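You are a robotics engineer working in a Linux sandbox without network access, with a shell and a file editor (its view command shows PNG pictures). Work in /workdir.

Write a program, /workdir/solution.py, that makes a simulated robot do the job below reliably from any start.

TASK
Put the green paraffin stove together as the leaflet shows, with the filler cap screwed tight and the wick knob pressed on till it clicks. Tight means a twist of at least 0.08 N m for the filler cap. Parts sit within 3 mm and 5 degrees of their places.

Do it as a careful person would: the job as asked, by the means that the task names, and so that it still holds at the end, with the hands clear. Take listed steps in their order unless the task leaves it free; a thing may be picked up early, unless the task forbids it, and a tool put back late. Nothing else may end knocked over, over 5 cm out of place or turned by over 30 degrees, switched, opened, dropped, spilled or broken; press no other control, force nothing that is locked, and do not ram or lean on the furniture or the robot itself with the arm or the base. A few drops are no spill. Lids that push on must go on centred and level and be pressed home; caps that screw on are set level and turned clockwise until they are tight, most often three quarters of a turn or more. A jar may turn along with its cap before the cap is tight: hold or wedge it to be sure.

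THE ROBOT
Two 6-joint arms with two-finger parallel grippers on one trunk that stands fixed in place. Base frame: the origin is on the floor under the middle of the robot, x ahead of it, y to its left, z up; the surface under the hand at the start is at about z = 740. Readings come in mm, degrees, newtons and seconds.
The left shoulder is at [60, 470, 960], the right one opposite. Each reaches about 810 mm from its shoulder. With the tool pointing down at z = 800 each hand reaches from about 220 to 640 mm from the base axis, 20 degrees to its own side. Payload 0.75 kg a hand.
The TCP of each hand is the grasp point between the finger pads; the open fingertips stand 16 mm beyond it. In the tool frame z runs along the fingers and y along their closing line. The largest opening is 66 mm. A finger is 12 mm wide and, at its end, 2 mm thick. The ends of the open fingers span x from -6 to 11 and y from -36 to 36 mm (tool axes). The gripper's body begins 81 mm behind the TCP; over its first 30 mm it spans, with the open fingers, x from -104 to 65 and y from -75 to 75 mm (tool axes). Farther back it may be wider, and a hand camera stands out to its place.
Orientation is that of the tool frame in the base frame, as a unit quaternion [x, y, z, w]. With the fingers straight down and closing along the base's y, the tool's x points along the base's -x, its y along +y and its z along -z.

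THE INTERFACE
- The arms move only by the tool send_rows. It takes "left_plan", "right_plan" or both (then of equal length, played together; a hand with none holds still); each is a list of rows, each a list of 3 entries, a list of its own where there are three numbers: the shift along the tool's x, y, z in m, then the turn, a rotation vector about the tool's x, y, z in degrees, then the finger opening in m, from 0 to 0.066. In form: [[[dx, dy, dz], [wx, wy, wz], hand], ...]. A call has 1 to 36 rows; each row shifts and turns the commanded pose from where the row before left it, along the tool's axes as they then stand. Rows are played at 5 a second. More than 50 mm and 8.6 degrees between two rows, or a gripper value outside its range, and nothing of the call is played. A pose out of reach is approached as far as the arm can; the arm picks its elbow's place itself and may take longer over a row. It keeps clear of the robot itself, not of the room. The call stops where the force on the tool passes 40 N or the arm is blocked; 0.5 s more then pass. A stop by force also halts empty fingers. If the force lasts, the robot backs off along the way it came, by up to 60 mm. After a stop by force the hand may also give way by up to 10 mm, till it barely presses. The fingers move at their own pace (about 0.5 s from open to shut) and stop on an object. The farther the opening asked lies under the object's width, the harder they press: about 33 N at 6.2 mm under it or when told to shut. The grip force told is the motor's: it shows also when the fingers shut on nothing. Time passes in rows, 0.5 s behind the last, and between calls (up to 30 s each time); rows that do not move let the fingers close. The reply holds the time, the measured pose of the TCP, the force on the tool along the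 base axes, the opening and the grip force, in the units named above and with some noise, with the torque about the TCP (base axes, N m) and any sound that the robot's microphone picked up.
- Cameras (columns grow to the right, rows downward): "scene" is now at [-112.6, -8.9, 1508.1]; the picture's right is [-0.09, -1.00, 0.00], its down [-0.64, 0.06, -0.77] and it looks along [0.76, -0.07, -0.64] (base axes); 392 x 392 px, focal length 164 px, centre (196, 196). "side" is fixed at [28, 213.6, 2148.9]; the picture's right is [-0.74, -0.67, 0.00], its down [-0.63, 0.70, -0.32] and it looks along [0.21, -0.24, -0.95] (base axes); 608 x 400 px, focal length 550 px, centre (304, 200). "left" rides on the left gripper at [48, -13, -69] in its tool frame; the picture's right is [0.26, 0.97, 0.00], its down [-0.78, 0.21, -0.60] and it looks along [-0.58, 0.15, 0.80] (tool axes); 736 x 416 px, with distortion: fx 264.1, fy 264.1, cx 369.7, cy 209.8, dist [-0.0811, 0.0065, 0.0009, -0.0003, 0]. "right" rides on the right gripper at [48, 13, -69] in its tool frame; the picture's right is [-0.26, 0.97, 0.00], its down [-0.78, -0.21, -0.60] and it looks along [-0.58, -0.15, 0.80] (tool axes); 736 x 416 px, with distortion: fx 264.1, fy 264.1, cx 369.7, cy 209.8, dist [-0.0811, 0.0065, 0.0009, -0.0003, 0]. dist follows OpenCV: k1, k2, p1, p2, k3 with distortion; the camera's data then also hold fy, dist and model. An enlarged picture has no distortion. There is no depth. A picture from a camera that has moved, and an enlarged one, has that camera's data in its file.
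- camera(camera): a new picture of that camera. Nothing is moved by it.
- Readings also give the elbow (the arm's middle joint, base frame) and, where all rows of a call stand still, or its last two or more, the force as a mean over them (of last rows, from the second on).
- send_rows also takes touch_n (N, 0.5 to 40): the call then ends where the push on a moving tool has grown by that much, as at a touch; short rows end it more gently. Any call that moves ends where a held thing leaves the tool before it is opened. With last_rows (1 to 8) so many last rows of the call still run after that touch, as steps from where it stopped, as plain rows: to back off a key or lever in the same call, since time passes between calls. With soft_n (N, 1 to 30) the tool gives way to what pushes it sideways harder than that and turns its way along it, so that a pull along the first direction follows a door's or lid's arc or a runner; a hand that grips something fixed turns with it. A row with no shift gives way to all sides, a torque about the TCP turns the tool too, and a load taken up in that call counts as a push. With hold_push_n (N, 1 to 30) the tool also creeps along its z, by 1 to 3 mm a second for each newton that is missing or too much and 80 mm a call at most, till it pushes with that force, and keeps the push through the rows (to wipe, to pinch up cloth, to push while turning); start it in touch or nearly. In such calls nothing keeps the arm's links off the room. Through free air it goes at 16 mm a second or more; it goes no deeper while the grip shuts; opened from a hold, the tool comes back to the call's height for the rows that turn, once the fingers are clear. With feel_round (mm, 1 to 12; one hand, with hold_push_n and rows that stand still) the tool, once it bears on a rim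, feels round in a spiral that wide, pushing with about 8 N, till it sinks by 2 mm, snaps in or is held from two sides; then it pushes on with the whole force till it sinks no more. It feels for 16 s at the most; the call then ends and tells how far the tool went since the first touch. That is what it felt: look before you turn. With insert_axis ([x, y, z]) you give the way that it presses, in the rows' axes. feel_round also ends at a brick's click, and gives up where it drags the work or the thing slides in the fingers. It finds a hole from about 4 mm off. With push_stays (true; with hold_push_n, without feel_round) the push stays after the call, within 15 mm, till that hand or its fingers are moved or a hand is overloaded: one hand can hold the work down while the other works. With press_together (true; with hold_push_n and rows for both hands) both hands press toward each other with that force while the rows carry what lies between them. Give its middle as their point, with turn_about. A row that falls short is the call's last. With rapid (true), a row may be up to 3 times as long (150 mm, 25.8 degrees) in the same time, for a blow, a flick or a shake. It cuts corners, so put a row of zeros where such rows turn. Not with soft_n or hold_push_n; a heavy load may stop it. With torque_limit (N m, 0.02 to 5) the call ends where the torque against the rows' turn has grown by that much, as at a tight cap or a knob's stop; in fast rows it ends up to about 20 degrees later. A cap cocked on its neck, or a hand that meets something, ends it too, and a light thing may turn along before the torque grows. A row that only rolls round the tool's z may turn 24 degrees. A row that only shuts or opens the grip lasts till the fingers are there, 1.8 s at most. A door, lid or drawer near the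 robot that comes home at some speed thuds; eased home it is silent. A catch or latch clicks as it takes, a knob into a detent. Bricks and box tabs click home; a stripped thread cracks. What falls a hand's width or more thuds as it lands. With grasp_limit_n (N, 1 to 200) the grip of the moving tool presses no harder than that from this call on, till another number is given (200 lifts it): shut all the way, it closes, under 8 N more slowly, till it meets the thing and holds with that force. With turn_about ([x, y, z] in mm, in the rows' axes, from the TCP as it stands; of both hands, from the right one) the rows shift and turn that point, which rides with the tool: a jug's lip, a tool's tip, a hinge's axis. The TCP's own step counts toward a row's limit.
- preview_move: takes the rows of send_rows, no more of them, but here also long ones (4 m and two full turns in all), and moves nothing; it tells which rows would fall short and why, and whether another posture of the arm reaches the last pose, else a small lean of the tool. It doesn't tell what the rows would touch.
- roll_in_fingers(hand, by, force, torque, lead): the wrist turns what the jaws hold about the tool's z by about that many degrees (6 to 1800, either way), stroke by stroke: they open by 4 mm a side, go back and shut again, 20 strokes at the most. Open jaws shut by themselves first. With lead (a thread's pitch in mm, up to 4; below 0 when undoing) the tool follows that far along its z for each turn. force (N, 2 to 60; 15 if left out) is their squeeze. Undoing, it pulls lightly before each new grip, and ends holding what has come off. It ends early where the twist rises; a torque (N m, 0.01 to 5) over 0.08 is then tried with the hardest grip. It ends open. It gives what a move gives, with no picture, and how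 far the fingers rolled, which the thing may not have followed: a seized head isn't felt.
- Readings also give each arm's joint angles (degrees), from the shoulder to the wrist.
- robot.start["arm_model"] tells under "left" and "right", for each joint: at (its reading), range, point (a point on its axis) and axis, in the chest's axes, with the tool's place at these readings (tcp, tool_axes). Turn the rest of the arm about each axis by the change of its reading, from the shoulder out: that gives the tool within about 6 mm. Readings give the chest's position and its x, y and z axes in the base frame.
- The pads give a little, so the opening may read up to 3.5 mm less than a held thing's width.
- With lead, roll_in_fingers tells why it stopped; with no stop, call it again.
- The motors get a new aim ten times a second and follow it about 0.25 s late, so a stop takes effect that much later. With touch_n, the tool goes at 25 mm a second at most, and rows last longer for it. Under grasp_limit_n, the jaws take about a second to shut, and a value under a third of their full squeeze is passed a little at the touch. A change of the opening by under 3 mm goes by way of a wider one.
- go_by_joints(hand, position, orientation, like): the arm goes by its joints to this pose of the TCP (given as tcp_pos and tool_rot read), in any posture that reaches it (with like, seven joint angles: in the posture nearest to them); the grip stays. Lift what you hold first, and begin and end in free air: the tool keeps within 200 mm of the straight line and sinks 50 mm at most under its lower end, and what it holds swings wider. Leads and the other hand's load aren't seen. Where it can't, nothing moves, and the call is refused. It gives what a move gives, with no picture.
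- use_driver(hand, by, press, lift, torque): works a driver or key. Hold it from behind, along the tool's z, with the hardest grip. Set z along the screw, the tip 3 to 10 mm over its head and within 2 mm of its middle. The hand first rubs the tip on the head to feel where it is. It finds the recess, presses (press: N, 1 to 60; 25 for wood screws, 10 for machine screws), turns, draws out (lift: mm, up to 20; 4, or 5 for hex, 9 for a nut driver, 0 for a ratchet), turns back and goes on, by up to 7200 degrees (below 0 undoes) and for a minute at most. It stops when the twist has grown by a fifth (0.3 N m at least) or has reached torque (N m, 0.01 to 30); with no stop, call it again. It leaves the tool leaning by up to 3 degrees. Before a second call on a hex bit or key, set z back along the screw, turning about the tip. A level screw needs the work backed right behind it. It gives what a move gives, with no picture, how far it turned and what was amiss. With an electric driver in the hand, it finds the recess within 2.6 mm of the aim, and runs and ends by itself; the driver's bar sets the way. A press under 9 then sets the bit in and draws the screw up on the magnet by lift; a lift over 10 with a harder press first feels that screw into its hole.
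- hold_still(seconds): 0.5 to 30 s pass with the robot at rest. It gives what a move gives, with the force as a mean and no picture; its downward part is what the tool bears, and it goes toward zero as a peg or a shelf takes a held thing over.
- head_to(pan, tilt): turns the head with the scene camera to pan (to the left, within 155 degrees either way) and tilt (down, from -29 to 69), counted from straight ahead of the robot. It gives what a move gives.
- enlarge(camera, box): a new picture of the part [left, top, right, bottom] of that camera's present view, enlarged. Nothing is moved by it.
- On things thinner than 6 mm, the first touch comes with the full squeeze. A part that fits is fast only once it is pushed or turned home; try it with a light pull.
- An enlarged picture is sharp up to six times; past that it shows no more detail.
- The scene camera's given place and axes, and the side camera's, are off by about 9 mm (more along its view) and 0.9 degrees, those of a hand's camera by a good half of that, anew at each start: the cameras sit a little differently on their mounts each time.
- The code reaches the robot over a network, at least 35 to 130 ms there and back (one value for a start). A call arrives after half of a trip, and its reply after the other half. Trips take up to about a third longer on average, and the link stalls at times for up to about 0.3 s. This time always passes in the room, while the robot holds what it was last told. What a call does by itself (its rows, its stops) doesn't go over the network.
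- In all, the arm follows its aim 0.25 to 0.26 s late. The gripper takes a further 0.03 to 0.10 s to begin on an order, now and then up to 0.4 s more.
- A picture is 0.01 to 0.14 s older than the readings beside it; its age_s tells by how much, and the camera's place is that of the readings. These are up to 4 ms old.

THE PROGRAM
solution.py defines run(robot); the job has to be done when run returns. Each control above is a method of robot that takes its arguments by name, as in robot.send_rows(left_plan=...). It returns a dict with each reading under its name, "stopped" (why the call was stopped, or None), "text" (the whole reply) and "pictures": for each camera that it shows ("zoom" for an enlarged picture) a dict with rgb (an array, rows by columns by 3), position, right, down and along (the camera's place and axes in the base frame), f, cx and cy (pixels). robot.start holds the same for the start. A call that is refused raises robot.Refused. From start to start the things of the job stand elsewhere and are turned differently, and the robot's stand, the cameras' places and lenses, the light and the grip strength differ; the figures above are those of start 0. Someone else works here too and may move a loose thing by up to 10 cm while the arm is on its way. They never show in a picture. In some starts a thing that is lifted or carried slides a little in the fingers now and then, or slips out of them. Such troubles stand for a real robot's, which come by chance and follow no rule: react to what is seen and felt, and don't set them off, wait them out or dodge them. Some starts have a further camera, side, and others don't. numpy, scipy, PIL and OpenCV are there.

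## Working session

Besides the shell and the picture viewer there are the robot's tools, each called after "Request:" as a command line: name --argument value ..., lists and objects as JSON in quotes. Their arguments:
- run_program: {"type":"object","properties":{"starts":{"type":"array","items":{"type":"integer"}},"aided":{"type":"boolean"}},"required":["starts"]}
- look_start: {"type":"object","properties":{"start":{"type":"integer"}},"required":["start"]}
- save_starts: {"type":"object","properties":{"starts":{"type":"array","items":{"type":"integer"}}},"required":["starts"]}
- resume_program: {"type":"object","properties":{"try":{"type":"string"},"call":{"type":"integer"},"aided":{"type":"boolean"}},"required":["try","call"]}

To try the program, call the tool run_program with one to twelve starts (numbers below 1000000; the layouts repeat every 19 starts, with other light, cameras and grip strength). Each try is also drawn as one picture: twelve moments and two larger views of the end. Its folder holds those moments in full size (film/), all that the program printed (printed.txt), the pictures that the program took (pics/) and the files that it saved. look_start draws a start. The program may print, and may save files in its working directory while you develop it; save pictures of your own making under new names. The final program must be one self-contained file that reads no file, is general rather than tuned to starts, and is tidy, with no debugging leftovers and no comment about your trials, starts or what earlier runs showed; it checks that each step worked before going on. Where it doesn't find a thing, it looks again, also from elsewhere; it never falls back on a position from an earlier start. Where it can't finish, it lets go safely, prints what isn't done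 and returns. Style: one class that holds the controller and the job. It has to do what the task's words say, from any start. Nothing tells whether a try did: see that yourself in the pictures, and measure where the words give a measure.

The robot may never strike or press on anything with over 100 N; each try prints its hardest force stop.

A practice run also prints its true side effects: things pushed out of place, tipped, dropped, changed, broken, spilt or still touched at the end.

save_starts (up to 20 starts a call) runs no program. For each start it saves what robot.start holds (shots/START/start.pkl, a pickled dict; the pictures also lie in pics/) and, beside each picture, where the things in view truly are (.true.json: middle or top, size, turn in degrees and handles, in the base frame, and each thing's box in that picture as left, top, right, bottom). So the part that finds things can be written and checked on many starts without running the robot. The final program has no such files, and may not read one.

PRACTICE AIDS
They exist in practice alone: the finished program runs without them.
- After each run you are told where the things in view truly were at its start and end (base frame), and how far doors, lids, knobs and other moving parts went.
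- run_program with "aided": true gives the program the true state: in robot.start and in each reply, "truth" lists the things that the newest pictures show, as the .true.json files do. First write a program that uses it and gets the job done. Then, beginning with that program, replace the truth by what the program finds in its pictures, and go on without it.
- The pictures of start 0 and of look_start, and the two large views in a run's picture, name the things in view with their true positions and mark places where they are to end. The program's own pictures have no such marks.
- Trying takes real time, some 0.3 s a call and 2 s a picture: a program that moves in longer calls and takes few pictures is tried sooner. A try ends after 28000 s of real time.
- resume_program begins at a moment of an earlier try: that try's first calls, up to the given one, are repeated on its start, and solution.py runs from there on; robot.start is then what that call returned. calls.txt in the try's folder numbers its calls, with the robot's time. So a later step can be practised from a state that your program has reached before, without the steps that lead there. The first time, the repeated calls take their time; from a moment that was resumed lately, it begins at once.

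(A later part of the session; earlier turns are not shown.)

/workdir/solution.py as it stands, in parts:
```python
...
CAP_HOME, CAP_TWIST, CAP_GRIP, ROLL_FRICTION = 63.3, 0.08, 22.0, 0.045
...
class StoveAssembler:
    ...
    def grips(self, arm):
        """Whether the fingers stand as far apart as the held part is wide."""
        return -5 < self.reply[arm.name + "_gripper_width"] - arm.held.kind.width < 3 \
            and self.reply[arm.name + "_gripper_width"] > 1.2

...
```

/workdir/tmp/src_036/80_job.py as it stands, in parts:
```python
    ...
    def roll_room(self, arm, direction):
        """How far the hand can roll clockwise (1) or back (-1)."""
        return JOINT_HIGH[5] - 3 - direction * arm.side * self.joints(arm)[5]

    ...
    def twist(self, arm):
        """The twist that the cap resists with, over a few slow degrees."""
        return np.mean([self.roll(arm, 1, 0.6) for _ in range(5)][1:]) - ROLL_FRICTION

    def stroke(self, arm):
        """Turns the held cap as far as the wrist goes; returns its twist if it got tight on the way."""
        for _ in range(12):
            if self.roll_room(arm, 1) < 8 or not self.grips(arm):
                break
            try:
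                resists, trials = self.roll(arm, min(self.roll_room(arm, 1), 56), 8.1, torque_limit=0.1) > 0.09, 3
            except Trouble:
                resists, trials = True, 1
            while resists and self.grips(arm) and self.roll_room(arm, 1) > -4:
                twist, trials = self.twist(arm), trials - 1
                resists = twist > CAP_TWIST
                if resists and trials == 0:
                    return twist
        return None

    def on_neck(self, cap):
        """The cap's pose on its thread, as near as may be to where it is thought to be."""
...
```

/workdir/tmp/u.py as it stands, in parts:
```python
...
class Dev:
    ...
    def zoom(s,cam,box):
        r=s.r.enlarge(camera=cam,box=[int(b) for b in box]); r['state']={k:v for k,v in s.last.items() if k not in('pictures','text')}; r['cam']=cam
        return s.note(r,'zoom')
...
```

```bash
cd /workdir; cat tmp/src_036/*.py > solution.py; for r in 509 500; do echo == $r; sed -n '/STROKE True/q;p' runs/037_start$r/log.txt | grep -E "roll|SAID|STROKE" | tail -24 | cut -c1-150; grep -E "STROKE True|MORE|BACK|grip [0-9]" runs/037_start$r/log.txt; done
```

```text
== 509
[184 353]   roll 56 q6 53.5 Mz 0.02 w 28.8 z 64.1
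[185 355]   roll 56 q6 -2.5 Mz 0.08 w 28.8 z 64.1
[186 357]   roll 56 q6 -58.6 Mz 0.07 w 28.8 z 63.7
[187 359]   roll 56 q6 -114.6 Mz 0.01 w 28.8 z 63.2
[188 362]   roll 50 q6 -164.9 Mz 0.08 w 28.8 z 62.9
[188 362] STROKE False None
[191 368]   roll -330 q6 164.8 Mz 0.03 w 45.6 z 63.2
[195 373]   roll 56 q6 109.8 Mz 0.03 w 28.8 z 63.3
[196 376]   roll 56 q6 53.9 Mz 0.18 w 29.2 z 62.6
[197 377]   roll 1 q6 53.5 Mz 0.29 w 29.2 z 62.5
[198 378]   roll 1 q6 52.1 Mz 0.17 w 29.2 z 62.5
[199 379]   roll 1 q6 51.5 Mz 0.3 w 29.2 z 62.4
[200 380]   roll 1 q6 50.0 Mz 0.22 w 29.2 z 62.4
[201 381]   roll 1 q6 49.7 Mz 0.28 w 29.2 z 62.3
[202 382]   roll 1 q6 48.4 Mz 0.32 w 29.2 z 62.3
[203 384]   roll 1 q6 47.2 Mz 0.2 w 28.8 z 62.2
[204 384]   roll 1 q6 45.7 Mz 0.06 w 28.8 z 61.2
[205 386]   roll 1 q6 45.1 Mz 0.14 w 28.8 z 61.1
[206 387]   roll 1 q6 44.1 Mz 0.15 w 28.8 z 60.9
[207 388]   roll 1 q6 43.1 Mz 0.18 w 28.8 z 60.9
[208 389]   roll 1 q6 42.0 Mz 0.14 w 28.8 z 60.8
[209 390]   roll 1 q6 41.0 Mz 0.16 w 28.8 z 60.8
[210 391]   roll 1 q6 40.1 Mz 0.19 w 28.8 z 60.7
[211 392]   roll 1 q6 38.5 Mz 0.1 w 28.8 z 60.7
[211 392] STROKE True 0.10250000000000002
[226 407] MORE same grip [0.09, 0.14, 0.2, 0.22, 0.16, 0.08, 0.15, 0.18, 0.16, 0.22, 0.21, 0.16, 0.16, 0.19]
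[227 408] grip 25.8
[241 423] MORE 28 [0.25, 0.21, 0.23, 0.29, 0.27, 0.11, 0.14, 0.11, 0.21, 0.34, 0.23, 0.41, 0.41, 0.39]
[265 448] BACK [0.18, -0.06, -0.18, -0.16, -0.25, -0.22, -0.22, -0.22, -0.2, -0.16, -0.22, -0.23, -0.22, -0.14, -0.11, -0.16, -0.16, -0.04, -0.21, -0.09, -0.13, -0.16, -0.06, -0.12]
== 500
[111 262]   roll -330 q6 165.3 Mz 0.0 w 46.0 z 66.6
[116 269]   roll 56 q6 109.4 Mz 0.04 w 28.9 z 66.9
[117 271]   roll 56 q6 53.7 Mz 0.08 w 28.9 z 66.9
[118 273]   roll 56 q6 -2.3 Mz 0.07 w 28.9 z 66.8
[119 275]   roll 56 q6 -58.2 Mz 0.04 w 28.9 z 66.2
[120 277]   roll 56 q6 -114.4 Mz -0.04 w 28.9 z 65.7
[121 279]   roll 51 q6 -165.0 Mz 0.08 w 28.9 z 65.4
[121 279] STROKE False None
[124 286]   roll -330 q6 164.5 Mz 0.0 w 46.0 z 66.0
[131 295]   roll 56 q6 108.8 Mz 0.09 w 28.9 z 65.3
[132 297]   roll 56 q6 52.6 Mz 0.01 w 28.9 z 65.0
[133 299]   roll 56 q6 -3.2 Mz 0.06 w 28.9 z 64.7
[134 301]   roll 56 q6 -59.1 Mz 0.03 w 28.9 z 64.1
[135 303]   roll 56 q6 -115.3 Mz 0.03 w 28.9 z 63.8
[136 305]   roll 50 q6 -165.1 Mz 0.01 w 28.9 z 63.4
[136 305] STROKE False None
[139 312]   roll -330 q6 164.7 Mz 0.03 w 45.9 z 63.7
[144 318]   roll 56 q6 109.3 Mz 0.05 w 28.9 z 63.2
[145] SAID send_rows ['stopped in row 7 (left hand): the torque grew by the amount asked; the commanded pose is now the measured one']
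[147 322]   roll 1 q6 62.3 Mz 0.12 w 28.9 z 62.6
[148 324]   roll 1 q6 61.1 Mz 0.12 w 28.8 z 62.3
[149 325]   roll 1 q6 60.0 Mz 0.12 w 28.6 z 62.3
[150 326]   roll 1 q6 59.3 Mz 0.16 w 28.6 z 62.2
[151 327]   roll 1 q6 58.4 Mz 0.16 w 28.6 z 62.5
[151 327] STROKE True 0.09500000000000001
[166 342] MORE same grip [0.14, 0.15, 0.15, 0.24, 0.25, 0.04, 0.19, 0.28, 0.14, 0.19, 0.21, 0.09, 0.14, 0.27]
[167 343] grip 21.0
[181 358] MORE 28 [0.33, 0.34, 0.3, 0.36, 0.32, 0.31, 0.32, 0.4, 0.42, 0.33, 0.33, 0.3, 0.22, 0.31]
[205 384] BACK [0.1, -0.14, -0.15, -0.19, -0.09, -0.19, -0.19, -0.14, -0.17, -0.18, -0.17, -0.16, -0.18, -0.19, -0.16, -0.15, -0.15, -0.18, -0.13, -0.1, -0.16, -0.14, -0.11, -0.12]
```

```bash
cd /workdir; awk '$1>=165 && $1<=260 {printf "%s:%s:%s ", $1,$2,substr($4,1,3)}' runs/036_start509/calls.txt; echo; cat > tmp/probe.py <<'E'
def run(robot):
    r = robot.hold_still(seconds=0.5)
    hand = min(("left", "right"), key=lambda h: r[h + "_gripper_width"])
    print(hand, r[hand + "_gripper_width"], r[hand + "_joint angles"])
    robot.send_rows(**{hand + "_plan": [[[0, 0, 0], [0, 0, 0], 0]] * 3}, grasp_limit_n=28)
    out = []
    for _ in range(20):
        r = robot.send_rows(**{hand + "_plan": [[[0, 0, 0], [0, 0, 0.5], 0]] * 2})
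        out.append(r[hand + "_ft_torque"][2])
    print(out, r[hand + "_joint angles"])
E
```

```text
165:325.9:sen 166:328.0:sen 167:330.0:sen 168:332.3:sen 169:334.3:sen 170:335.2:sen 171:336.6:sen 172:340.4:sen 173:340.6:enl 174:342.6:sen 175:343.9:sen 176:345.9:sen 177:347.9:sen 178:350.0:sen 179:352.0:sen 180:354.0:sen 181:356.1:sen 182:357.2:sen 183:358.2:sen 184:359.2:sen 185:360.4:sen 186:361.4:sen 187:362.2:sen 188:363.7:sen 189:367.5:sen 190:367.7:enl 191:368.8:sen 192:369.6:sen 193:370.6:sen 194:372.4:sen 195:373.7:sen 196:376.5:sen 197:378.8:sen 198:379.6:go_ 199:380.7:sen 200:381.7:sen 201:382.8:sen 202:383.9:sen 203:385.0:sen 204:385.1:enl 205:386.0:sen 206:387.5:sen 207:388.5:sen 208:389.8:sen 209:391.0:sen 210:392.2:sen 211:393.7:sen 212:398.8:sen 213:404.9:sen 214:405.1:enl 215:406.8:sen 216:407.8:sen 217:408.9:sen 218:410.1:sen 219:411.4:sen 220:412.6:sen 221:412.7:enl 222:413.8:sen 223:414.7:sen 224:415.6:sen 225:416.4:sen 226:417.3:sen 227:418.1:sen 228:418.9:sen 229:419.8:sen 230:421.3:sen 231:422.3:sen 232:423.4:sen 233:423.5:enl 234:433.6:sen 235:434.9:sen 236:435.0:enl 237:435.4:enl 238:436.5:sen 239:437.6:sen 240:438.4:sen 241:439.2:sen 242:440.1:sen 243:440.9:sen 244:441.7:sen 245:442.6:sen 246:443.4:sen 247:444.3:sen 248:445.1:sen 249:446.0:sen 250:446.8:sen 251:447.9:sen 252:448.9:sen 253:449.9:sen 254:451.0:sen 255:451.1:enl 256:452.7:sen 257:453.5:sen 258:454.8:sen 259:456.1:sen 260:457.3:sen 
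```

```bash
cd /workdir; cp tmp/probe.py solution.py
```

```text
(no output)
```

Request:
resume_program --try "036_start509" --call 204 --aided true

```text
start 509: the program ran to its end; ended at 409 s after 22 calls; force stops 0; side effects: stove cap is still touched; picture: runs/038_start509/film.png
truly, at the start (base frame, mm): narrow burner sleeve middle [424.0, -56.0, 791.0], turned 167.0 degrees; wide burner sleeve middle [362.0, 353.0, 789.0], turned 140.0 degrees; flame spreader middle [345.0, -57.0, 764.0], turned -5.0 degrees; heat shield middle [631.0, -96.0, 791.0], turned 169.0 degrees; stove post middle [380.0, -195.0, 808.0], turned -90.0 degrees; stove post middle [435.0, -195.0, 808.0], turned -90.0 degrees; stove post middle [490.0, -195.0, 808.0], turned -90.0 degrees; pot support middle [538.0, 433.0, 763.0], turned -2.0 degrees; filler cap middle [585.0, -225.0, 759.0], turned -141.0 degrees; wick knob middle [520.0, -239.0, 761.0], turned -38.0 degrees; stove tank middle [475.0, 120.0, 796.0], turned -90.0 degrees; stove work board middle [495.0, 120.0, 756.0], turned -90.0 degrees
truly, at the end (base frame, mm): narrow burner sleeve middle [424.0, -56.0, 791.0], turned 167.0 degrees; wide burner sleeve middle [362.0, 353.0, 789.0], turned 140.0 degrees; flame spreader middle [345.0, -57.0, 764.0], turned -5.0 degrees; heat shield middle [631.0, -96.0, 791.0], turned 169.0 degrees; stove post middle [380.0, -195.0, 808.0], turned -90.0 degrees; stove post middle [435.0, -195.0, 808.0], turned -90.0 degrees; stove post middle [490.0, -195.0, 808.0], turned -90.0 degrees; pot support middle [538.0, 433.0, 763.0], turned -2.0 degrees; filler cap middle [395.0, 121.0, 823.0], turned 128.0 degrees; wick knob middle [520.0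, -239.0, 761.0], turned -38.0 degrees; stove tank middle [477.0, 120.0, 796.0], turned -91.0 degrees; stove work board middle [495.0, 120.0, 756.0], turned -90.0 degrees; stove leaflet middle [829.0, 138.0, 873.0], turned -85.0 degrees
left 28.8 [47.7, 33.9, 0.0, 84.2, -1.4, 61.5, 70.2]
[0.18, 0.17, 0.15, 0.23, 0.22, 0.21, 0.3, 0.3, 0.04, 0.14, 0.23, 0.15, 0.16, 0.19, 0.18, 0.13, 0.18, 0.26, 0.18, 0.19] [47.8, 33.7, 0.0, 84.4, -1.3, 61.8, 50.7]
```

```bash
cd /workdir; cat tmp/src_036/*.py > solution.py
```

```text
(no output)
```

```bash
cd /workdir; python3 - <<'E'
p='src/80_job.py'; s=open(p).read()
old=s[s.index("                resists, trials = True, 1\n"):s.index("        return None\n\n    def on_neck")]
new='''                resists, trials = True, 2
            twists = []
            while resists and self.grips(arm) and self.roll_room(arm, 1) > -4:
                twists.append(self.twist(arm))
                resists = twists[-1] > CAP_TWIST
                if resists and len(twists) == trials:
                    return np.mean(twists)
'''
open(p,'w').write(s.replace(old,new))
E
diff -r src tmp/src_036; OMP_NUM_THREADS=1 timeout 200 python3 dev/mock.py 0 | cut -c1-200; cp -r src tmp/src_039; cat src/*.py > solution.py; python3 -c "import ast;ast.parse(open('solution.py').read())"; awk 'length>120' solution.py | wc -l; grep -nE "open\(|pickle|dbg|truth|TODO" solution.py
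```

```text
diff -r src/80_job.py tmp/src_036/80_job.py
25,26c25
<                 resists, trials = True, 2
<             twists = []
---
>                 resists, trials = True, 1
28,31c27,30
<                 twists.append(self.twist(arm))
<                 resists = twists[-1] > CAP_TWIST
<                 if resists and len(twists) == trials:
<                     return np.mean(twists)
---
>                 twist, trials = self.twist(arm), trials - 1
>                 resists = twist > CAP_TWIST
>                 if resists and trials == 0:
>                     return twist
0 [425. -30.] 558s 381calls 84pics cpu12 cap:r0/12(e68) knob:r15/12(e78) narr:l20/8(e51) wide:l25/10(e61) spre:r10/4(e52) shie:r15/5(e67) post:r20/6(e46) post:r15/5(e46) post:r0/3(e66) supp:l20/6(e36)
0
```

Request:
run_program --starts '[600,601,602,603,604,605,606,607,608,609,610,611]' --aided false

```text
start 600: the program ran to its end; ended at 908 s after 696 calls; force stops 1, the hardest at 40 N; side effects: none; picture: runs/039_start600/film.png
truly, at the start (base frame, mm): narrow burner sleeve middle [284.0, 130.0, 791.0], turned 26.0 degrees; wide burner sleeve middle [332.0, 262.0, 789.0], turned -13.0 degrees; flame spreader middle [377.0, -211.0, 764.0], turned -39.0 degrees; heat shield middle [571.0, -317.0, 791.0], turned -105.0 degrees; stove post middle [330.0, -345.0, 808.0], turned -90.0 degrees; stove post middle [385.0, -345.0, 808.0], turned -90.0 degrees; stove post middle [440.0, -345.0, 808.0], turned -90.0 degrees; pot support middle [503.0, 295.0, 763.0], turned 67.0 degrees; filler cap middle [303.0, -236.0, 759.0], turned -142.0 degrees; wick knob middle [478.0, -331.0, 761.0], turned -73.0 degrees; stove tank middle [425.0, -30.0, 796.0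], turned -90.0 degrees; stove work board middle [445.0, -30.0, 756.0], turned -90.0 degrees
truly, at the end (base frame, mm): narrow burner sleeve middle [425.0, -30.0, 865.0], turned 3.0 degrees; wide burner sleeve middle [425.0, -30.0, 863.0], turned -176.0 degrees; flame spreader middle [425.0, -30.0, 908.0], turned -22.0 degrees; heat shield middle [426.0, -29.0, 857.0], turned -74.0 degrees; stove post middle [389.0, -92.0, 868.0], turned -67.0 degrees; stove post middle [389.0, 32.0, 869.0], turned -56.0 degrees; stove post middle [497.0, -30.0, 868.0], turned -73.0 degrees; pot support middle [424.0, -29.0, 924.0], turned -90.0 degrees; filler cap middle [343.0, -29.0, 823.0], turned 26.0 degrees; wick knob middle [466.0, -101.0, 828.0], turned 150.0 degrees
The filler cap is tight at 0.21 N m.
wick knob: the right arm was stopped: stopped in row 3 (right hand): the force on the tool passed its limit at 40 N (the readings are from after the stop); the commanded pose is now the measured one
The wick knob is pressed home; its click was heard.
The stove is assembled.

start 601: the program ran to its end; ended at 1329 s after 1074 calls; force stops 0; side effects: none; picture: runs/039_start601/film.png
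truly, at the start (base frame, mm): narrow burner sleeve middle [380.0, 190.0, 791.0], turned 83.0 degrees; wide burner sleeve middle [517.0, 179.0, 789.0], turned -97.0 degrees; flame spreader middle [326.0, 55.0, 764.0], turned 91.0 degrees; heat shield middle [547.0, -159.0, 791.0], turned -172.0 degrees; stove post middle [380.0, -295.0, 808.0], turned -90.0 degrees; stove post middle [435.0, -295.0, 808.0], turned -90.0 degrees; stove post middle [490.0, -295.0, 808.0], turned -90.0 degrees; pot support middle [589.0, 328.0, 763.0], turned 91.0 degrees; filler cap middle [448.0, -154.0, 759.0], turned 106.0 degrees; wick knob middle [435.0, -258.0, 761.0], turned -79.0 degrees; stove tank middle [475.0, 20.0, 796.0], turned -90.0 degrees; stove work board middle [495.0, 20.0, 756.0], turned -90.0 degrees
truly, at the end (base frame, mm): narrow burner sleeve middle [474.0, 19.0, 865.0], turned 81.0 degrees; wide burner sleeve middle [475.0, 19.0, 863.0], turned -109.0 degrees; flame spreader middle [475.0, 19.0, 908.0], turned 102.0 degrees; heat shield middle [476.0, 20.0, 857.0], turned -163.0 degrees; stove post middle [547.0, 17.0, 868.0], turned 35.0 degrees; stove post middle [441.0, 83.0, 868.0], turned 70.0 degrees; stove post middle [437.0, -42.0, 868.0], turned -63.0 degrees; pot support middle [474.0, 19.0, 923.0], turned 148.0 degrees; filler cap middle [393.0, 22.0, 823.0], turned -172.0 degrees; wick knob middle [514.0, -54.0, 828.0], turned 57.0 degrees
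truly, parts that move: yellow box inner wall turns from 90 (shut) to 0 (open) degrees: 0 at the start, 0 to 0 on the way, 0 at the end
The filler cap is tight at 0.19 N m.
The wick knob is pressed home; its click was heard.
post: the post doesn't sit right
post: the post isn't in the fingers
post: the post doesn't sit right
post: the post doesn't sit right
The stove is assembled.

start 602: the program ran to its end; ended at 1379 s after 1088 calls; force stops 0; side effects: none; picture: runs/039_start602/film.png
truly, at the start (base frame, mm): narrow burner sleeve middle [643.0, 220.0, 791.0], turned 52.0 degrees; wide burner sleeve middle [350.0, 337.0, 789.0], turned 69.0 degrees; flame spreader middle [621.0, -143.0, 764.0], turned 176.0 degrees; heat shield middle [557.0, -31.0, 791.0], turned -11.0 degrees; stove post middle [380.0, -145.0, 808.0], turned -90.0 degrees; stove post middle [435.0, -145.0, 808.0], turned -90.0 degrees; stove post middle [490.0, -145.0, 808.0], turned -90.0 degrees; pot support middle [540.0, 518.0, 763.0], turned 147.0 degrees; filler cap middle [371.0, -184.0, 759.0], turned -31.0 degrees; wick knob middle [570.0, -186.0, 761.0], turned 1.0 degrees; stove tank middle [475.0, 170.0, 796.0], turned -90.0 degrees; stove work board middle [495.0, 170.0, 756.0], turned -90.0 degrees
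truly, at the end (base frame, mm): narrow burner sleeve middle [474.0, 170.0, 865.0], turned 39.0 degrees; wide burner sleeve middle [475.0, 170.0, 863.0], turned 61.0 degrees; flame spreader middle [474.0, 171.0, 908.0], turned 179.0 degrees; heat shield middle [475.0, 170.0, 857.0], turned 20.0 degrees; stove post middle [547.0, 167.0, 868.0], turned -61.0 degrees; stove post middle [441.0, 234.0, 868.0], turned -57.0 degrees; stove post middle [436.0, 109.0, 868.0], turned 28.0 degrees; pot support middle [474.0, 169.0, 923.0], turned 148.0 degrees; filler cap middle [393.0, 173.0, 823.0], turned 156.0 degrees; wick knob middle [513.0, 97.0, 828.0], turned 24.0 degrees
filler cap: the filler cap is no longer where it was seen
The filler cap is tight at 0.17 N m.
wick knob: the wick knob won't go in
wick knob: the left arm was stopped: stopped in row 2 (left hand): the held thing left the tool; the commanded pose is now the measured one
The wick knob is pressed home; its click was heard.
The stove is assembled.

start 603: the program ran to its end; ended at 1152 s after 809 calls; force stops 0; side effects: none; picture: runs/039_start603/film.png
truly, at the start (base frame, mm): narrow burner sleeve middle [572.0, 66.0, 791.0], turned 67.0 degrees; wide burner sleeve middle [355.0, 418.0, 789.0], turned 35.0 degrees; flame spreader middle [531.0, -91.0, 764.0], turned 157.0 degrees; heat shield middle [551.0, -195.0, 791.0], turned 103.0 degrees; stove post middle [330.0, -195.0, 808.0], turned -90.0 degrees; stove post middle [385.0, -195.0, 808.0], turned -90.0 degrees; stove post middle [440.0, -195.0, 808.0], turned -90.0 degrees; pot support middle [510.0, 347.0, 763.0], turned 2.0 degrees; filler cap middle [306.0, -89.0, 759.0], turned -80.0 degrees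; wick knob middle [595.0, -48.0, 761.0], turned 51.0 degrees; stove tank middle [425.0, 120.0, 796.0], turned -90.0 degrees; stove work board middle [445.0, 120.0, 756.0], turned -90.0 degrees
truly, at the end (base frame, mm): narrow burner sleeve middle [425.0, 121.0, 865.0], turned 77.0 degrees; wide burner sleeve middle [426.0, 121.0, 863.0], turned 5.0 degrees; flame spreader middle [425.0, 121.0, 908.0], turned -149.0 degrees; heat shield middle [426.0, 121.0, 857.0], turned 174.0 degrees; stove post middle [388.0, 60.0, 868.0], turned -79.0 degrees; stove post middle [390.0, 185.0, 868.0], turned -43.0 degrees; stove post middle [497.0, 120.0, 868.0], turned -20.0 degrees; pot support middle [425.0, 121.0, 923.0], turned 29.0 degrees; filler cap middle [343.0, 123.0, 823.0], turned -108.0 degrees; wick knob middle [465.0, 49.0, 828.0], turned 67.0 degrees
The filler cap is tight at 0.17 N m.
The wick knob is pressed home; its click was heard.
narrow sleeve: the narrow sleeve is no longer where it was seen
The stove is assembled.

start 604: the program ran to its end; ended at 1326 s after 937 calls; force stops 0; side effects: none; picture: runs/039_start604/film.png
truly, at the start (base frame, mm): narrow burner sleeve middle [424.0, -56.0, 791.0], turned 167.0 degrees; wide burner sleeve middle [362.0, 353.0, 789.0], turned 140.0 degrees; flame spreader middle [345.0, -57.0, 764.0], turned -5.0 degrees; heat shield middle [631.0, -96.0, 791.0], turned 169.0 degrees; stove post middle [380.0, -195.0, 808.0], turned -90.0 degrees; stove post middle [435.0, -195.0, 808.0], turned -90.0 degrees; stove post middle [490.0, -195.0, 808.0], turned -90.0 degrees; pot support middle [538.0, 433.0, 763.0], turned -2.0 degrees; filler cap middle [585.0, -225.0, 759.0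], turned -141.0 degrees; wick knob middle [520.0, -239.0, 761.0], turned -38.0 degrees; stove tank middle [475.0, 120.0, 796.0], turned -90.0 degrees; stove work board middle [495.0, 120.0, 756.0], turned -90.0 degrees
truly, at the end (base frame, mm): narrow burner sleeve middle [474.0, 120.0, 865.0], turned -176.0 degrees; wide burner sleeve middle [475.0, 120.0, 863.0], turned 146.0 degrees; flame spreader middle [475.0, 120.0, 908.0], turned 12.0 degrees; heat shield middle [475.0, 120.0, 857.0], turned 140.0 degrees; stove post middle [440.0, 183.0, 868.0], turned -62.0 degrees; stove post middle [438.0, 58.0, 868.0], turned -65.0 degrees; stove post middle [546.0, 119.0, 869.0], turned -25.0 degrees; pot support middle [475.0, 120.0, 924.0], turned 29.0 degrees; filler cap middle [393.0, 121.0, 823.0], turned 144.0 degrees; wick knob middle [515.0, 48.0, 828.0], turned -124.0 degrees
The filler cap is tight at 0.11 N m.
The wick knob is pressed home; its click was heard.
wide sleeve: the wide sleeve doesn't sit right
heat shield: the heat shield doesn't sit right
The stove is assembled.

start 605: the program ran to its end; ended at 1275 s after 861 calls; force stops 0; side effects: none; picture: runs/039_start605/film.png
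truly, at the start (base frame, mm): narrow burner sleeve middle [328.0, 205.0, 791.0], turned -179.0 degrees; wide burner sleeve middle [353.0, 433.0, 789.0], turned -114.0 degrees; flame spreader middle [642.0, -158.0, 764.0], turned 76.0 degrees; heat shield middle [625.0, -51.0, 791.0], turned -92.0 degrees; stove post middle [380.0, -195.0, 808.0], turned -90.0 degrees; stove post middle [435.0, -195.0, 808.0], turned -90.0 degrees; stove post middle [490.0, -195.0, 808.0], turned -90.0 degrees; pot support middle [527.0, 418.0, 763.0], turned -119.0 degrees; filler cap middle [345.0, -121.0, 759.0], turned -42.0 degrees; wick knob middle [543.0, -29.0, 761.0], turned 61.0 degrees; stove tank middle [475.0, 120.0, 796.0], turned -90.0 degrees; stove work board middle [495.0, 120.0, 756.0], turned -90.0 degrees
truly, at the end (base frame, mm): narrow burner sleeve middle [475.0, 119.0, 865.0], turned -170.0 degrees; wide burner sleeve middle [475.0, 119.0, 863.0], turned -153.0 degrees; flame spreader middle [475.0, 118.0, 908.0], turned 120.0 degrees; heat shield middle [475.0, 118.0, 857.0], turned -180.0 degrees; stove post middle [442.0, 183.0, 868.0], turned -57.0 degrees; stove post middle [435.0, 59.0, 868.0], turned -50.0 degrees; stove post middle [547.0, 115.0, 868.0], turned -52.0 degrees; pot support middle [475.0, 119.0, 923.0], turned -93.0 degrees; filler cap middle [393.0, 123.0, 823.0], turned 45.0 degrees; wick knob middle [512.0, 45.0, 828.0], turned 81.0 degrees
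truly, parts that move: yellow box front wall turns from 90 (shut) to 0 (open) degrees: -0 at the start, -0 to -0 on the way, -0 at the end
filler cap: the filler cap is no longer where it was seen
The filler cap is tight at 0.15 N m.
The wick knob is pressed home; its click was heard.
The stove is assembled.

start 606: the program ran to its end; ended at 1138 s after 793 calls; force stops 0; side effects: none; picture: runs/039_start606/film.png
truly, at the start (base frame, mm): narrow burner sleeve middle [283.0, 228.0, 791.0], turned -93.0 degrees; wide burner sleeve middle [288.0, 358.0, 789.0], turned -113.0 degrees; flame spreader middle [603.0, 138.0, 764.0], turned -25.0 degrees; heat shield middle [552.0, -131.0, 791.0], turned -60.0 degrees; stove post middle [330.0, -195.0, 808.0], turned -90.0 degrees; stove post middle [385.0, -195.0, 808.0], turned -90.0 degrees; stove post middle [440.0, -195.0, 808.0], turned -90.0 degrees; pot support middle [507.0, 406.0, 763.0], turned 22.0 degrees; filler cap middle [293.0, -128.0, 759.0], turned 109.0 degrees; wick knob middle [429.0, -91.0, 761.0], turned 156.0 degrees; stove tank middle [425.0, 120.0, 796.0], turned -90.0 degrees; stove work board middle [445.0, 120.0, 756.0], turned -90.0 degrees
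truly, at the end (base frame, mm): narrow burner sleeve middle [425.0, 121.0, 865.0], turned -88.0 degrees; wide burner sleeve middle [425.0, 121.0, 863.0], turned -131.0 degrees; flame spreader middle [426.0, 121.0, 908.0], turned -26.0 degrees; heat shield middle [425.0, 121.0, 857.0], turned -37.0 degrees; stove post middle [388.0, 59.0, 868.0], turned -78.0 degrees; stove post middle [390.0, 184.0, 868.0], turned -49.0 degrees; stove post middle [497.0, 120.0, 868.0], turned -15.0 degrees; pot support middle [426.0, 120.0, 923.0], turned 29.0 degrees; filler cap middle [343.0, 122.0, 823.0], turned 67.0 degrees; wick knob middle [465.0, 48.0, 828.0], turned 162.0 degrees
The filler cap is tight at 0.11 N m.
The wick knob is pressed home; its click was heard.
The stove is assembled.

start 607: the program ran to its end; ended at 924 s after 620 calls; force stops 0; side effects: none; picture: runs/039_start607/film.png
truly, at the start (base frame, mm): narrow burner sleeve middle [326.0, -16.0, 791.0], turned -10.0 degrees; wide burner sleeve middle [343.0, 237.0, 789.0], turned 110.0 degrees; flame spreader middle [356.0, -214.0, 764.0], turned -35.0 degrees; heat shield middle [570.0, -206.0, 791.0], turned 81.0 degrees; stove post middle [380.0, -345.0, 808.0], turned -90.0 degrees; stove post middle [435.0, -345.0, 808.0], turned -90.0 degrees; stove post middle [490.0, -345.0, 808.0], turned -90.0 degrees; pot support middle [552.0, 272.0, 763.0], turned 139.0 degrees; filler cap middle [314.0, -83.0, 754.0], turned 152.0 degrees; wick knob middle [485.0, -189.0, 761.0], turned -116.0 degrees; stove tank middle [475.0, -30.0, 796.0], turned -90.0 degrees; stove work board middle [495.0, -30.0, 756.0], turned -90.0 degrees
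truly, at the end (base frame, mm): narrow burner sleeve middle [474.0, -32.0, 865.0], turned -23.0 degrees; wide burner sleeve middle [475.0, -31.0, 863.0], turned -47.0 degrees; flame spreader middle [475.0, -31.0, 908.0], turned -51.0 degrees; heat shield middle [475.0, -32.0, 857.0], turned 123.0 degrees; stove post middle [437.0, -93.0, 869.0], turned -64.0 degrees; stove post middle [440.0, 32.0, 868.0], turned -33.0 degrees; stove post middle [547.0, -32.0, 868.0], turned 83.0 degrees; pot support middle [474.0, -30.0, 924.0], turned 28.0 degrees; filler cap middle [393.0, -30.0, 823.0], turned 5.0 degrees; wick knob middle [515.0, -104.0, 828.0], turned -86.0 degrees
The filler cap is tight at 0.19 N m.
The wick knob is pressed home; its click was heard.
The stove is assembled.

start 608: the program ran to its end; ended at 883 s after 629 calls; force stops 0; side effects: none; picture: runs/039_start608/film.png
truly, at the start (base frame, mm): narrow burner sleeve middle [353.0, 226.0, 791.0], turned -135.0 degrees; wide burner sleeve middle [344.0, 310.0, 789.0], turned -172.0 degrees; flame spreader middle [573.0, -147.0, 764.0], turned -104.0 degrees; heat shield middle [557.0, -292.0, 791.0], turned 112.0 degrees; stove post middle [330.0, -345.0, 808.0], turned -90.0 degrees; stove post middle [385.0, -345.0, 808.0], turned -90.0 degrees; stove post middle [440.0, -345.0, 808.0], turned -90.0 degrees; pot support middle [527.0, 206.0, 763.0], turned 7.0 degrees; filler cap middle [282.0, -330.0, 759.0], turned -73.0 degrees; wick knob middle [392.0, -376.0, 761.0], turned 85.0 degrees; stove tank middle [425.0, -30.0, 796.0], turned -90.0 degrees; stove work board middle [445.0, -30.0, 756.0], turned -90.0 degrees
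truly, at the end (base frame, mm): narrow burner sleeve middle [424.0, -29.0, 865.0], turned -129.0 degrees; wide burner sleeve middle [425.0, -30.0, 863.0], turned -45.0 degrees; flame spreader middle [425.0, -29.0, 908.0], turned -93.0 degrees; heat shield middle [424.0, -29.0, 857.0], turned 165.0 degrees; stove post middle [389.0, -92.0, 869.0], turned -61.0 degrees; stove post middle [388.0, 33.0, 868.0], turned -56.0 degrees; stove post middle [496.0, -30.0, 868.0], turned -67.0 degrees; pot support middle [423.0, -31.0, 923.0], turned 30.0 degrees; filler cap middle [342.0, -30.0, 823.0], turned 135.0 degrees; wick knob middle [466.0, -102.0, 828.0], turned 43.0 degrees
The filler cap is tight at 0.16 N m.
The wick knob is pressed home; its click was heard.
The stove is assembled.

start 609: the program ran to its end; ended at 916 s after 685 calls; force stops 0; side effects: none; picture: runs/039_start609/film.png
truly, at the start (base frame, mm): narrow burner sleeve middle [358.0, 168.0, 791.0], turned 59.0 degrees; wide burner sleeve middle [302.0, 309.0, 789.0], turned 42.0 degrees; flame spreader middle [525.0, -327.0, 764.0], turned -117.0 degrees; heat shield middle [492.0, -168.0, 791.0], turned 115.0 degrees; stove post middle [330.0, -295.0, 808.0], turned -90.0 degrees; stove post middle [385.0, -295.0, 808.0], turned -90.0 degrees; stove post middle [440.0, -295.0, 808.0], turned -90.0 degrees; pot support middle [506.0, 348.0, 763.0], turned 126.0 degrees; filler cap middle [378.0, -235.0, 759.0], turned 103.0 degrees; wick knob middle [314.0, -222.0, 761.0], turned -113.0 degrees; stove tank middle [425.0, 20.0, 796.0], turned -90.0 degrees; stove work board middle [445.0, 20.0, 756.0], turned -90.0 degrees
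truly, at the end (base frame, mm): narrow burner sleeve middle [424.0, 19.0, 865.0], turned 48.0 degrees; wide burner sleeve middle [423.0, 19.0, 863.0], turned 24.0 degrees; flame spreader middle [424.0, 20.0, 908.0], turned -75.0 degrees; heat shield middle [423.0, 19.0, 857.0], turned 138.0 degrees; stove post middle [388.0, -43.0, 868.0], turned -73.0 degrees; stove post middle [387.0, 82.0, 868.0], turned 161.0 degrees; stove post middle [495.0, 20.0, 869.0], turned 150.0 degrees; pot support middle [424.0, 19.0, 924.0], turned 150.0 degrees; filler cap middle [341.0, 19.0, 823.0], turned 44.0 degrees; wick knob middle [465.0, -52.0, 828.0], turned -124.0 degrees
The filler cap is tight at 0.19 N m.
The wick knob is pressed home; its click was heard.
The stove is assembled.

start 610: the program ran to its end; ended at 1067 s after 773 calls; force stops 0; side effects: none; picture: runs/039_start610/film.png
truly, at the start (base frame, mm): narrow burner sleeve middle [402.0, 30.0, 791.0], turned 177.0 degrees; wide burner sleeve middle [646.0, 251.0, 789.0], turned 88.0 degrees; flame spreader middle [417.0, -52.0, 764.0], turned 51.0 degrees; heat shield middle [575.0, -35.0, 791.0], turned -90.0 degrees; stove post middle [380.0, -145.0, 808.0], turned -90.0 degrees; stove post middle [435.0, -145.0, 808.0], turned -90.0 degrees; stove post middle [490.0, -145.0, 808.0], turned -90.0 degrees; pot support middle [423.0, 412.0, 763.0], turned 52.0 degrees; filler cap middle [348.0, -24.0, 759.0], turned -161.0 degrees; wick knob middle [589.0, -117.0, 761.0], turned 177.0 degrees; stove tank middle [475.0, 170.0, 796.0], turned -90.0 degrees; stove work board middle [495.0, 170.0, 756.0], turned -90.0 degrees
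truly, at the end (base frame, mm): narrow burner sleeve middle [474.0, 170.0, 865.0], turned -172.0 degrees; wide burner sleeve middle [473.0, 170.0, 863.0], turned 88.0 degrees; flame spreader middle [474.0, 170.0, 908.0], turned 75.0 degrees; heat shield middle [473.0, 170.0, 857.0], turned -76.0 degrees; stove post middle [546.0, 169.0, 868.0], turned -60.0 degrees; stove post middle [436.0, 109.0, 868.0], turned 173.0 degrees; stove post middle [439.0, 233.0, 868.0], turned -49.0 degrees; pot support middle [473.0, 169.0, 923.0], turned 29.0 degrees; filler cap middle [392.0, 172.0, 823.0], turned -73.0 degrees; wick knob middle [514.0, 97.0, 828.0], turned 172.0 degrees
The filler cap is tight at 0.12 N m.
wick knob: the wick knob is no longer where it was seen
The wick knob is pressed home; its click was heard.
The stove is assembled.

start 611: the program ran to its end; ended at 1020 s after 745 calls; force stops 0; side effects: none; picture: runs/039_start611/film.png
truly, at the start (base frame, mm): narrow burner sleeve middle [570.0, 147.0, 791.0], turned 177.0 degrees; wide burner sleeve middle [307.0, 249.0, 789.0], turned 1.0 degrees; flame spreader middle [429.0, -161.0, 764.0], turned 108.0 degrees; heat shield middle [567.0, -140.0, 791.0], turned 171.0 degrees; stove post middle [330.0, -245.0, 808.0], turned -90.0 degrees; stove post middle [385.0, -245.0, 808.0], turned -90.0 degrees; stove post middle [440.0, -245.0, 808.0], turned -90.0 degrees; pot support middle [509.0, 374.0, 763.0], turned -56.0 degrees; filler cap middle [360.0, -129.0, 759.0], turned 96.0 degrees; wick knob middle [521.0, -236.0, 761.0], turned 94.0 degrees; stove tank middle [425.0, 70.0, 796.0], turned -90.0 degrees; stove work board middle [445.0, 70.0, 756.0], turned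 -90.0 degrees
truly, at the end (base frame, mm): narrow burner sleeve middle [424.0, 71.0, 865.0], turned 158.0 degrees; wide burner sleeve middle [424.0, 70.0, 863.0], turned 0.0 degrees; flame spreader middle [424.0, 71.0, 908.0], turned -115.0 degrees; heat shield middle [424.0, 70.0, 857.0], turned -168.0 degrees; stove post middle [496.0, 69.0, 868.0], turned 61.0 degrees; stove post middle [387.0, 9.0, 868.0], turned -64.0 degrees; stove post middle [390.0, 133.0, 868.0], turned -37.0 degrees; pot support middle [424.0, 70.0, 923.0], turned -92.0 degrees; filler cap middle [342.0, 72.0, 823.0], turned -14.0 degrees; wick knob middle [464.0, -3.0, 828.0], turned 20.0 degrees
The filler cap is tight at 0.15 N m.
The wick knob is pressed home; its click was heard.
The stove is assembled.
```

```bash
cd /workdir; cmp solution.py runs/039_start600/solution.py && echo same; ls runs/039_start601/film; ls runs/039_start601/pics | wc -l; python3 - <<'E'
import cv2,glob,numpy as np
ims=[]
for n in range(600,612):
    fs=sorted(glob.glob('runs/039_start%d/pics/*.png'%n)); im=cv2.resize(cv2.imread(fs[-1]),(430,243)); cv2.putText(im,str(n),(5,22),0,0.7,(0,255,255),2); ims.append(im)
cv2.imwrite('tmp/a.png',np.vstack([np.hstack(ims[i:i+3]) for i in range(0,12,3)]))
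for n,name in ((601,'b'),(602,'c')):
    fs=sorted(glob.glob('runs/039_start%d/pics/*.png'%n)); print(n,len(fs),[f.split('/')[-1] for f in fs[:2]+fs[-2:]])
E
```

```text
same
00_0s.png
01_46s.png
02_95s.png
03_148s.png
04_229s.png
05_324s.png
06_448s.png
07_618s.png
08_872s.png
09_1020s.png
10_1194s.png
11_1329s.png
344
601 172 ['000_left.png', '000_right.png', '974_zoom.png', '975_zoom.png']
602 177 ['000_left.png', '000_right.png', '993_zoom.png', '994_zoom.png']
```

View /workdir/tmp/a.png

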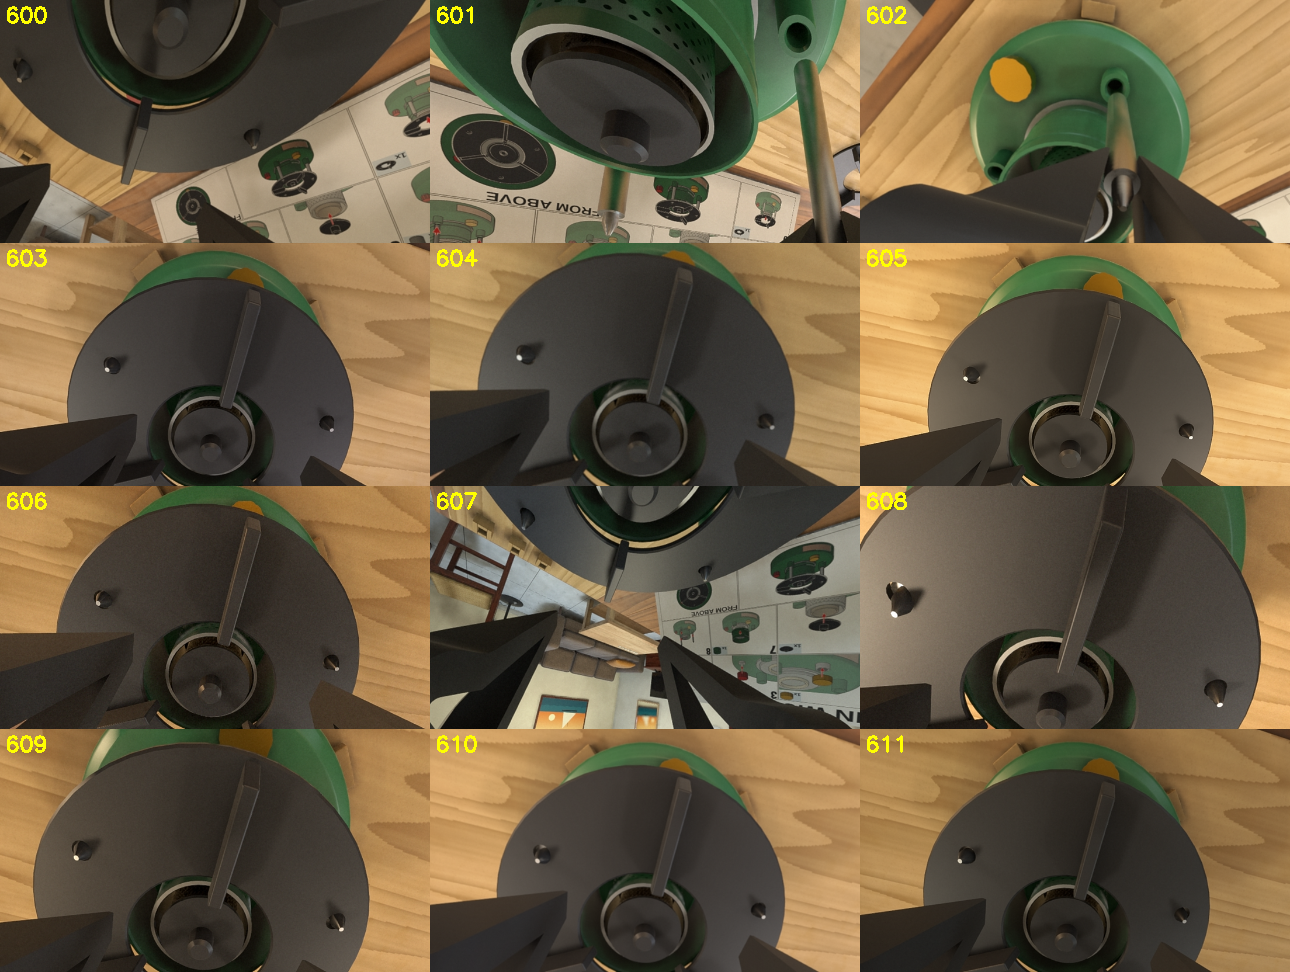

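```bash
cd /workdir; python3 - <<'E'
import cv2,glob,numpy as np
for n,name,lo,hi in ((601,'b',520,1080),(602,'c',290,620)):
    fs=sorted(glob.glob('runs/039_start%d/pics/*zoom.png'%n),key=lambda f:int(f.split('/')[-1].split('_')[0]))
    num=lambda f:int(f.split('/')[-1].split('_')[0])
    sel=[f for f in fs if lo<=num(f)<=hi]
    sel=[sel[i] for i in np.linspace(0,len(sel)-1,47).astype(int)]+[fs[-1]]
    ims=[]
    for f in sel:
        im=cv2.resize(cv2.imread(f),(240,136)); cv2.putText(im,str(num(f)),(3,14),0,0.5,(0,255,255),1); ims.append(im)
    cv2.imwrite('tmp/%s.png'%name,np.vstack([np.hstack(ims[i:i+6]) for i in range(0,48,6)]))
E
```

```text
(no output)
```

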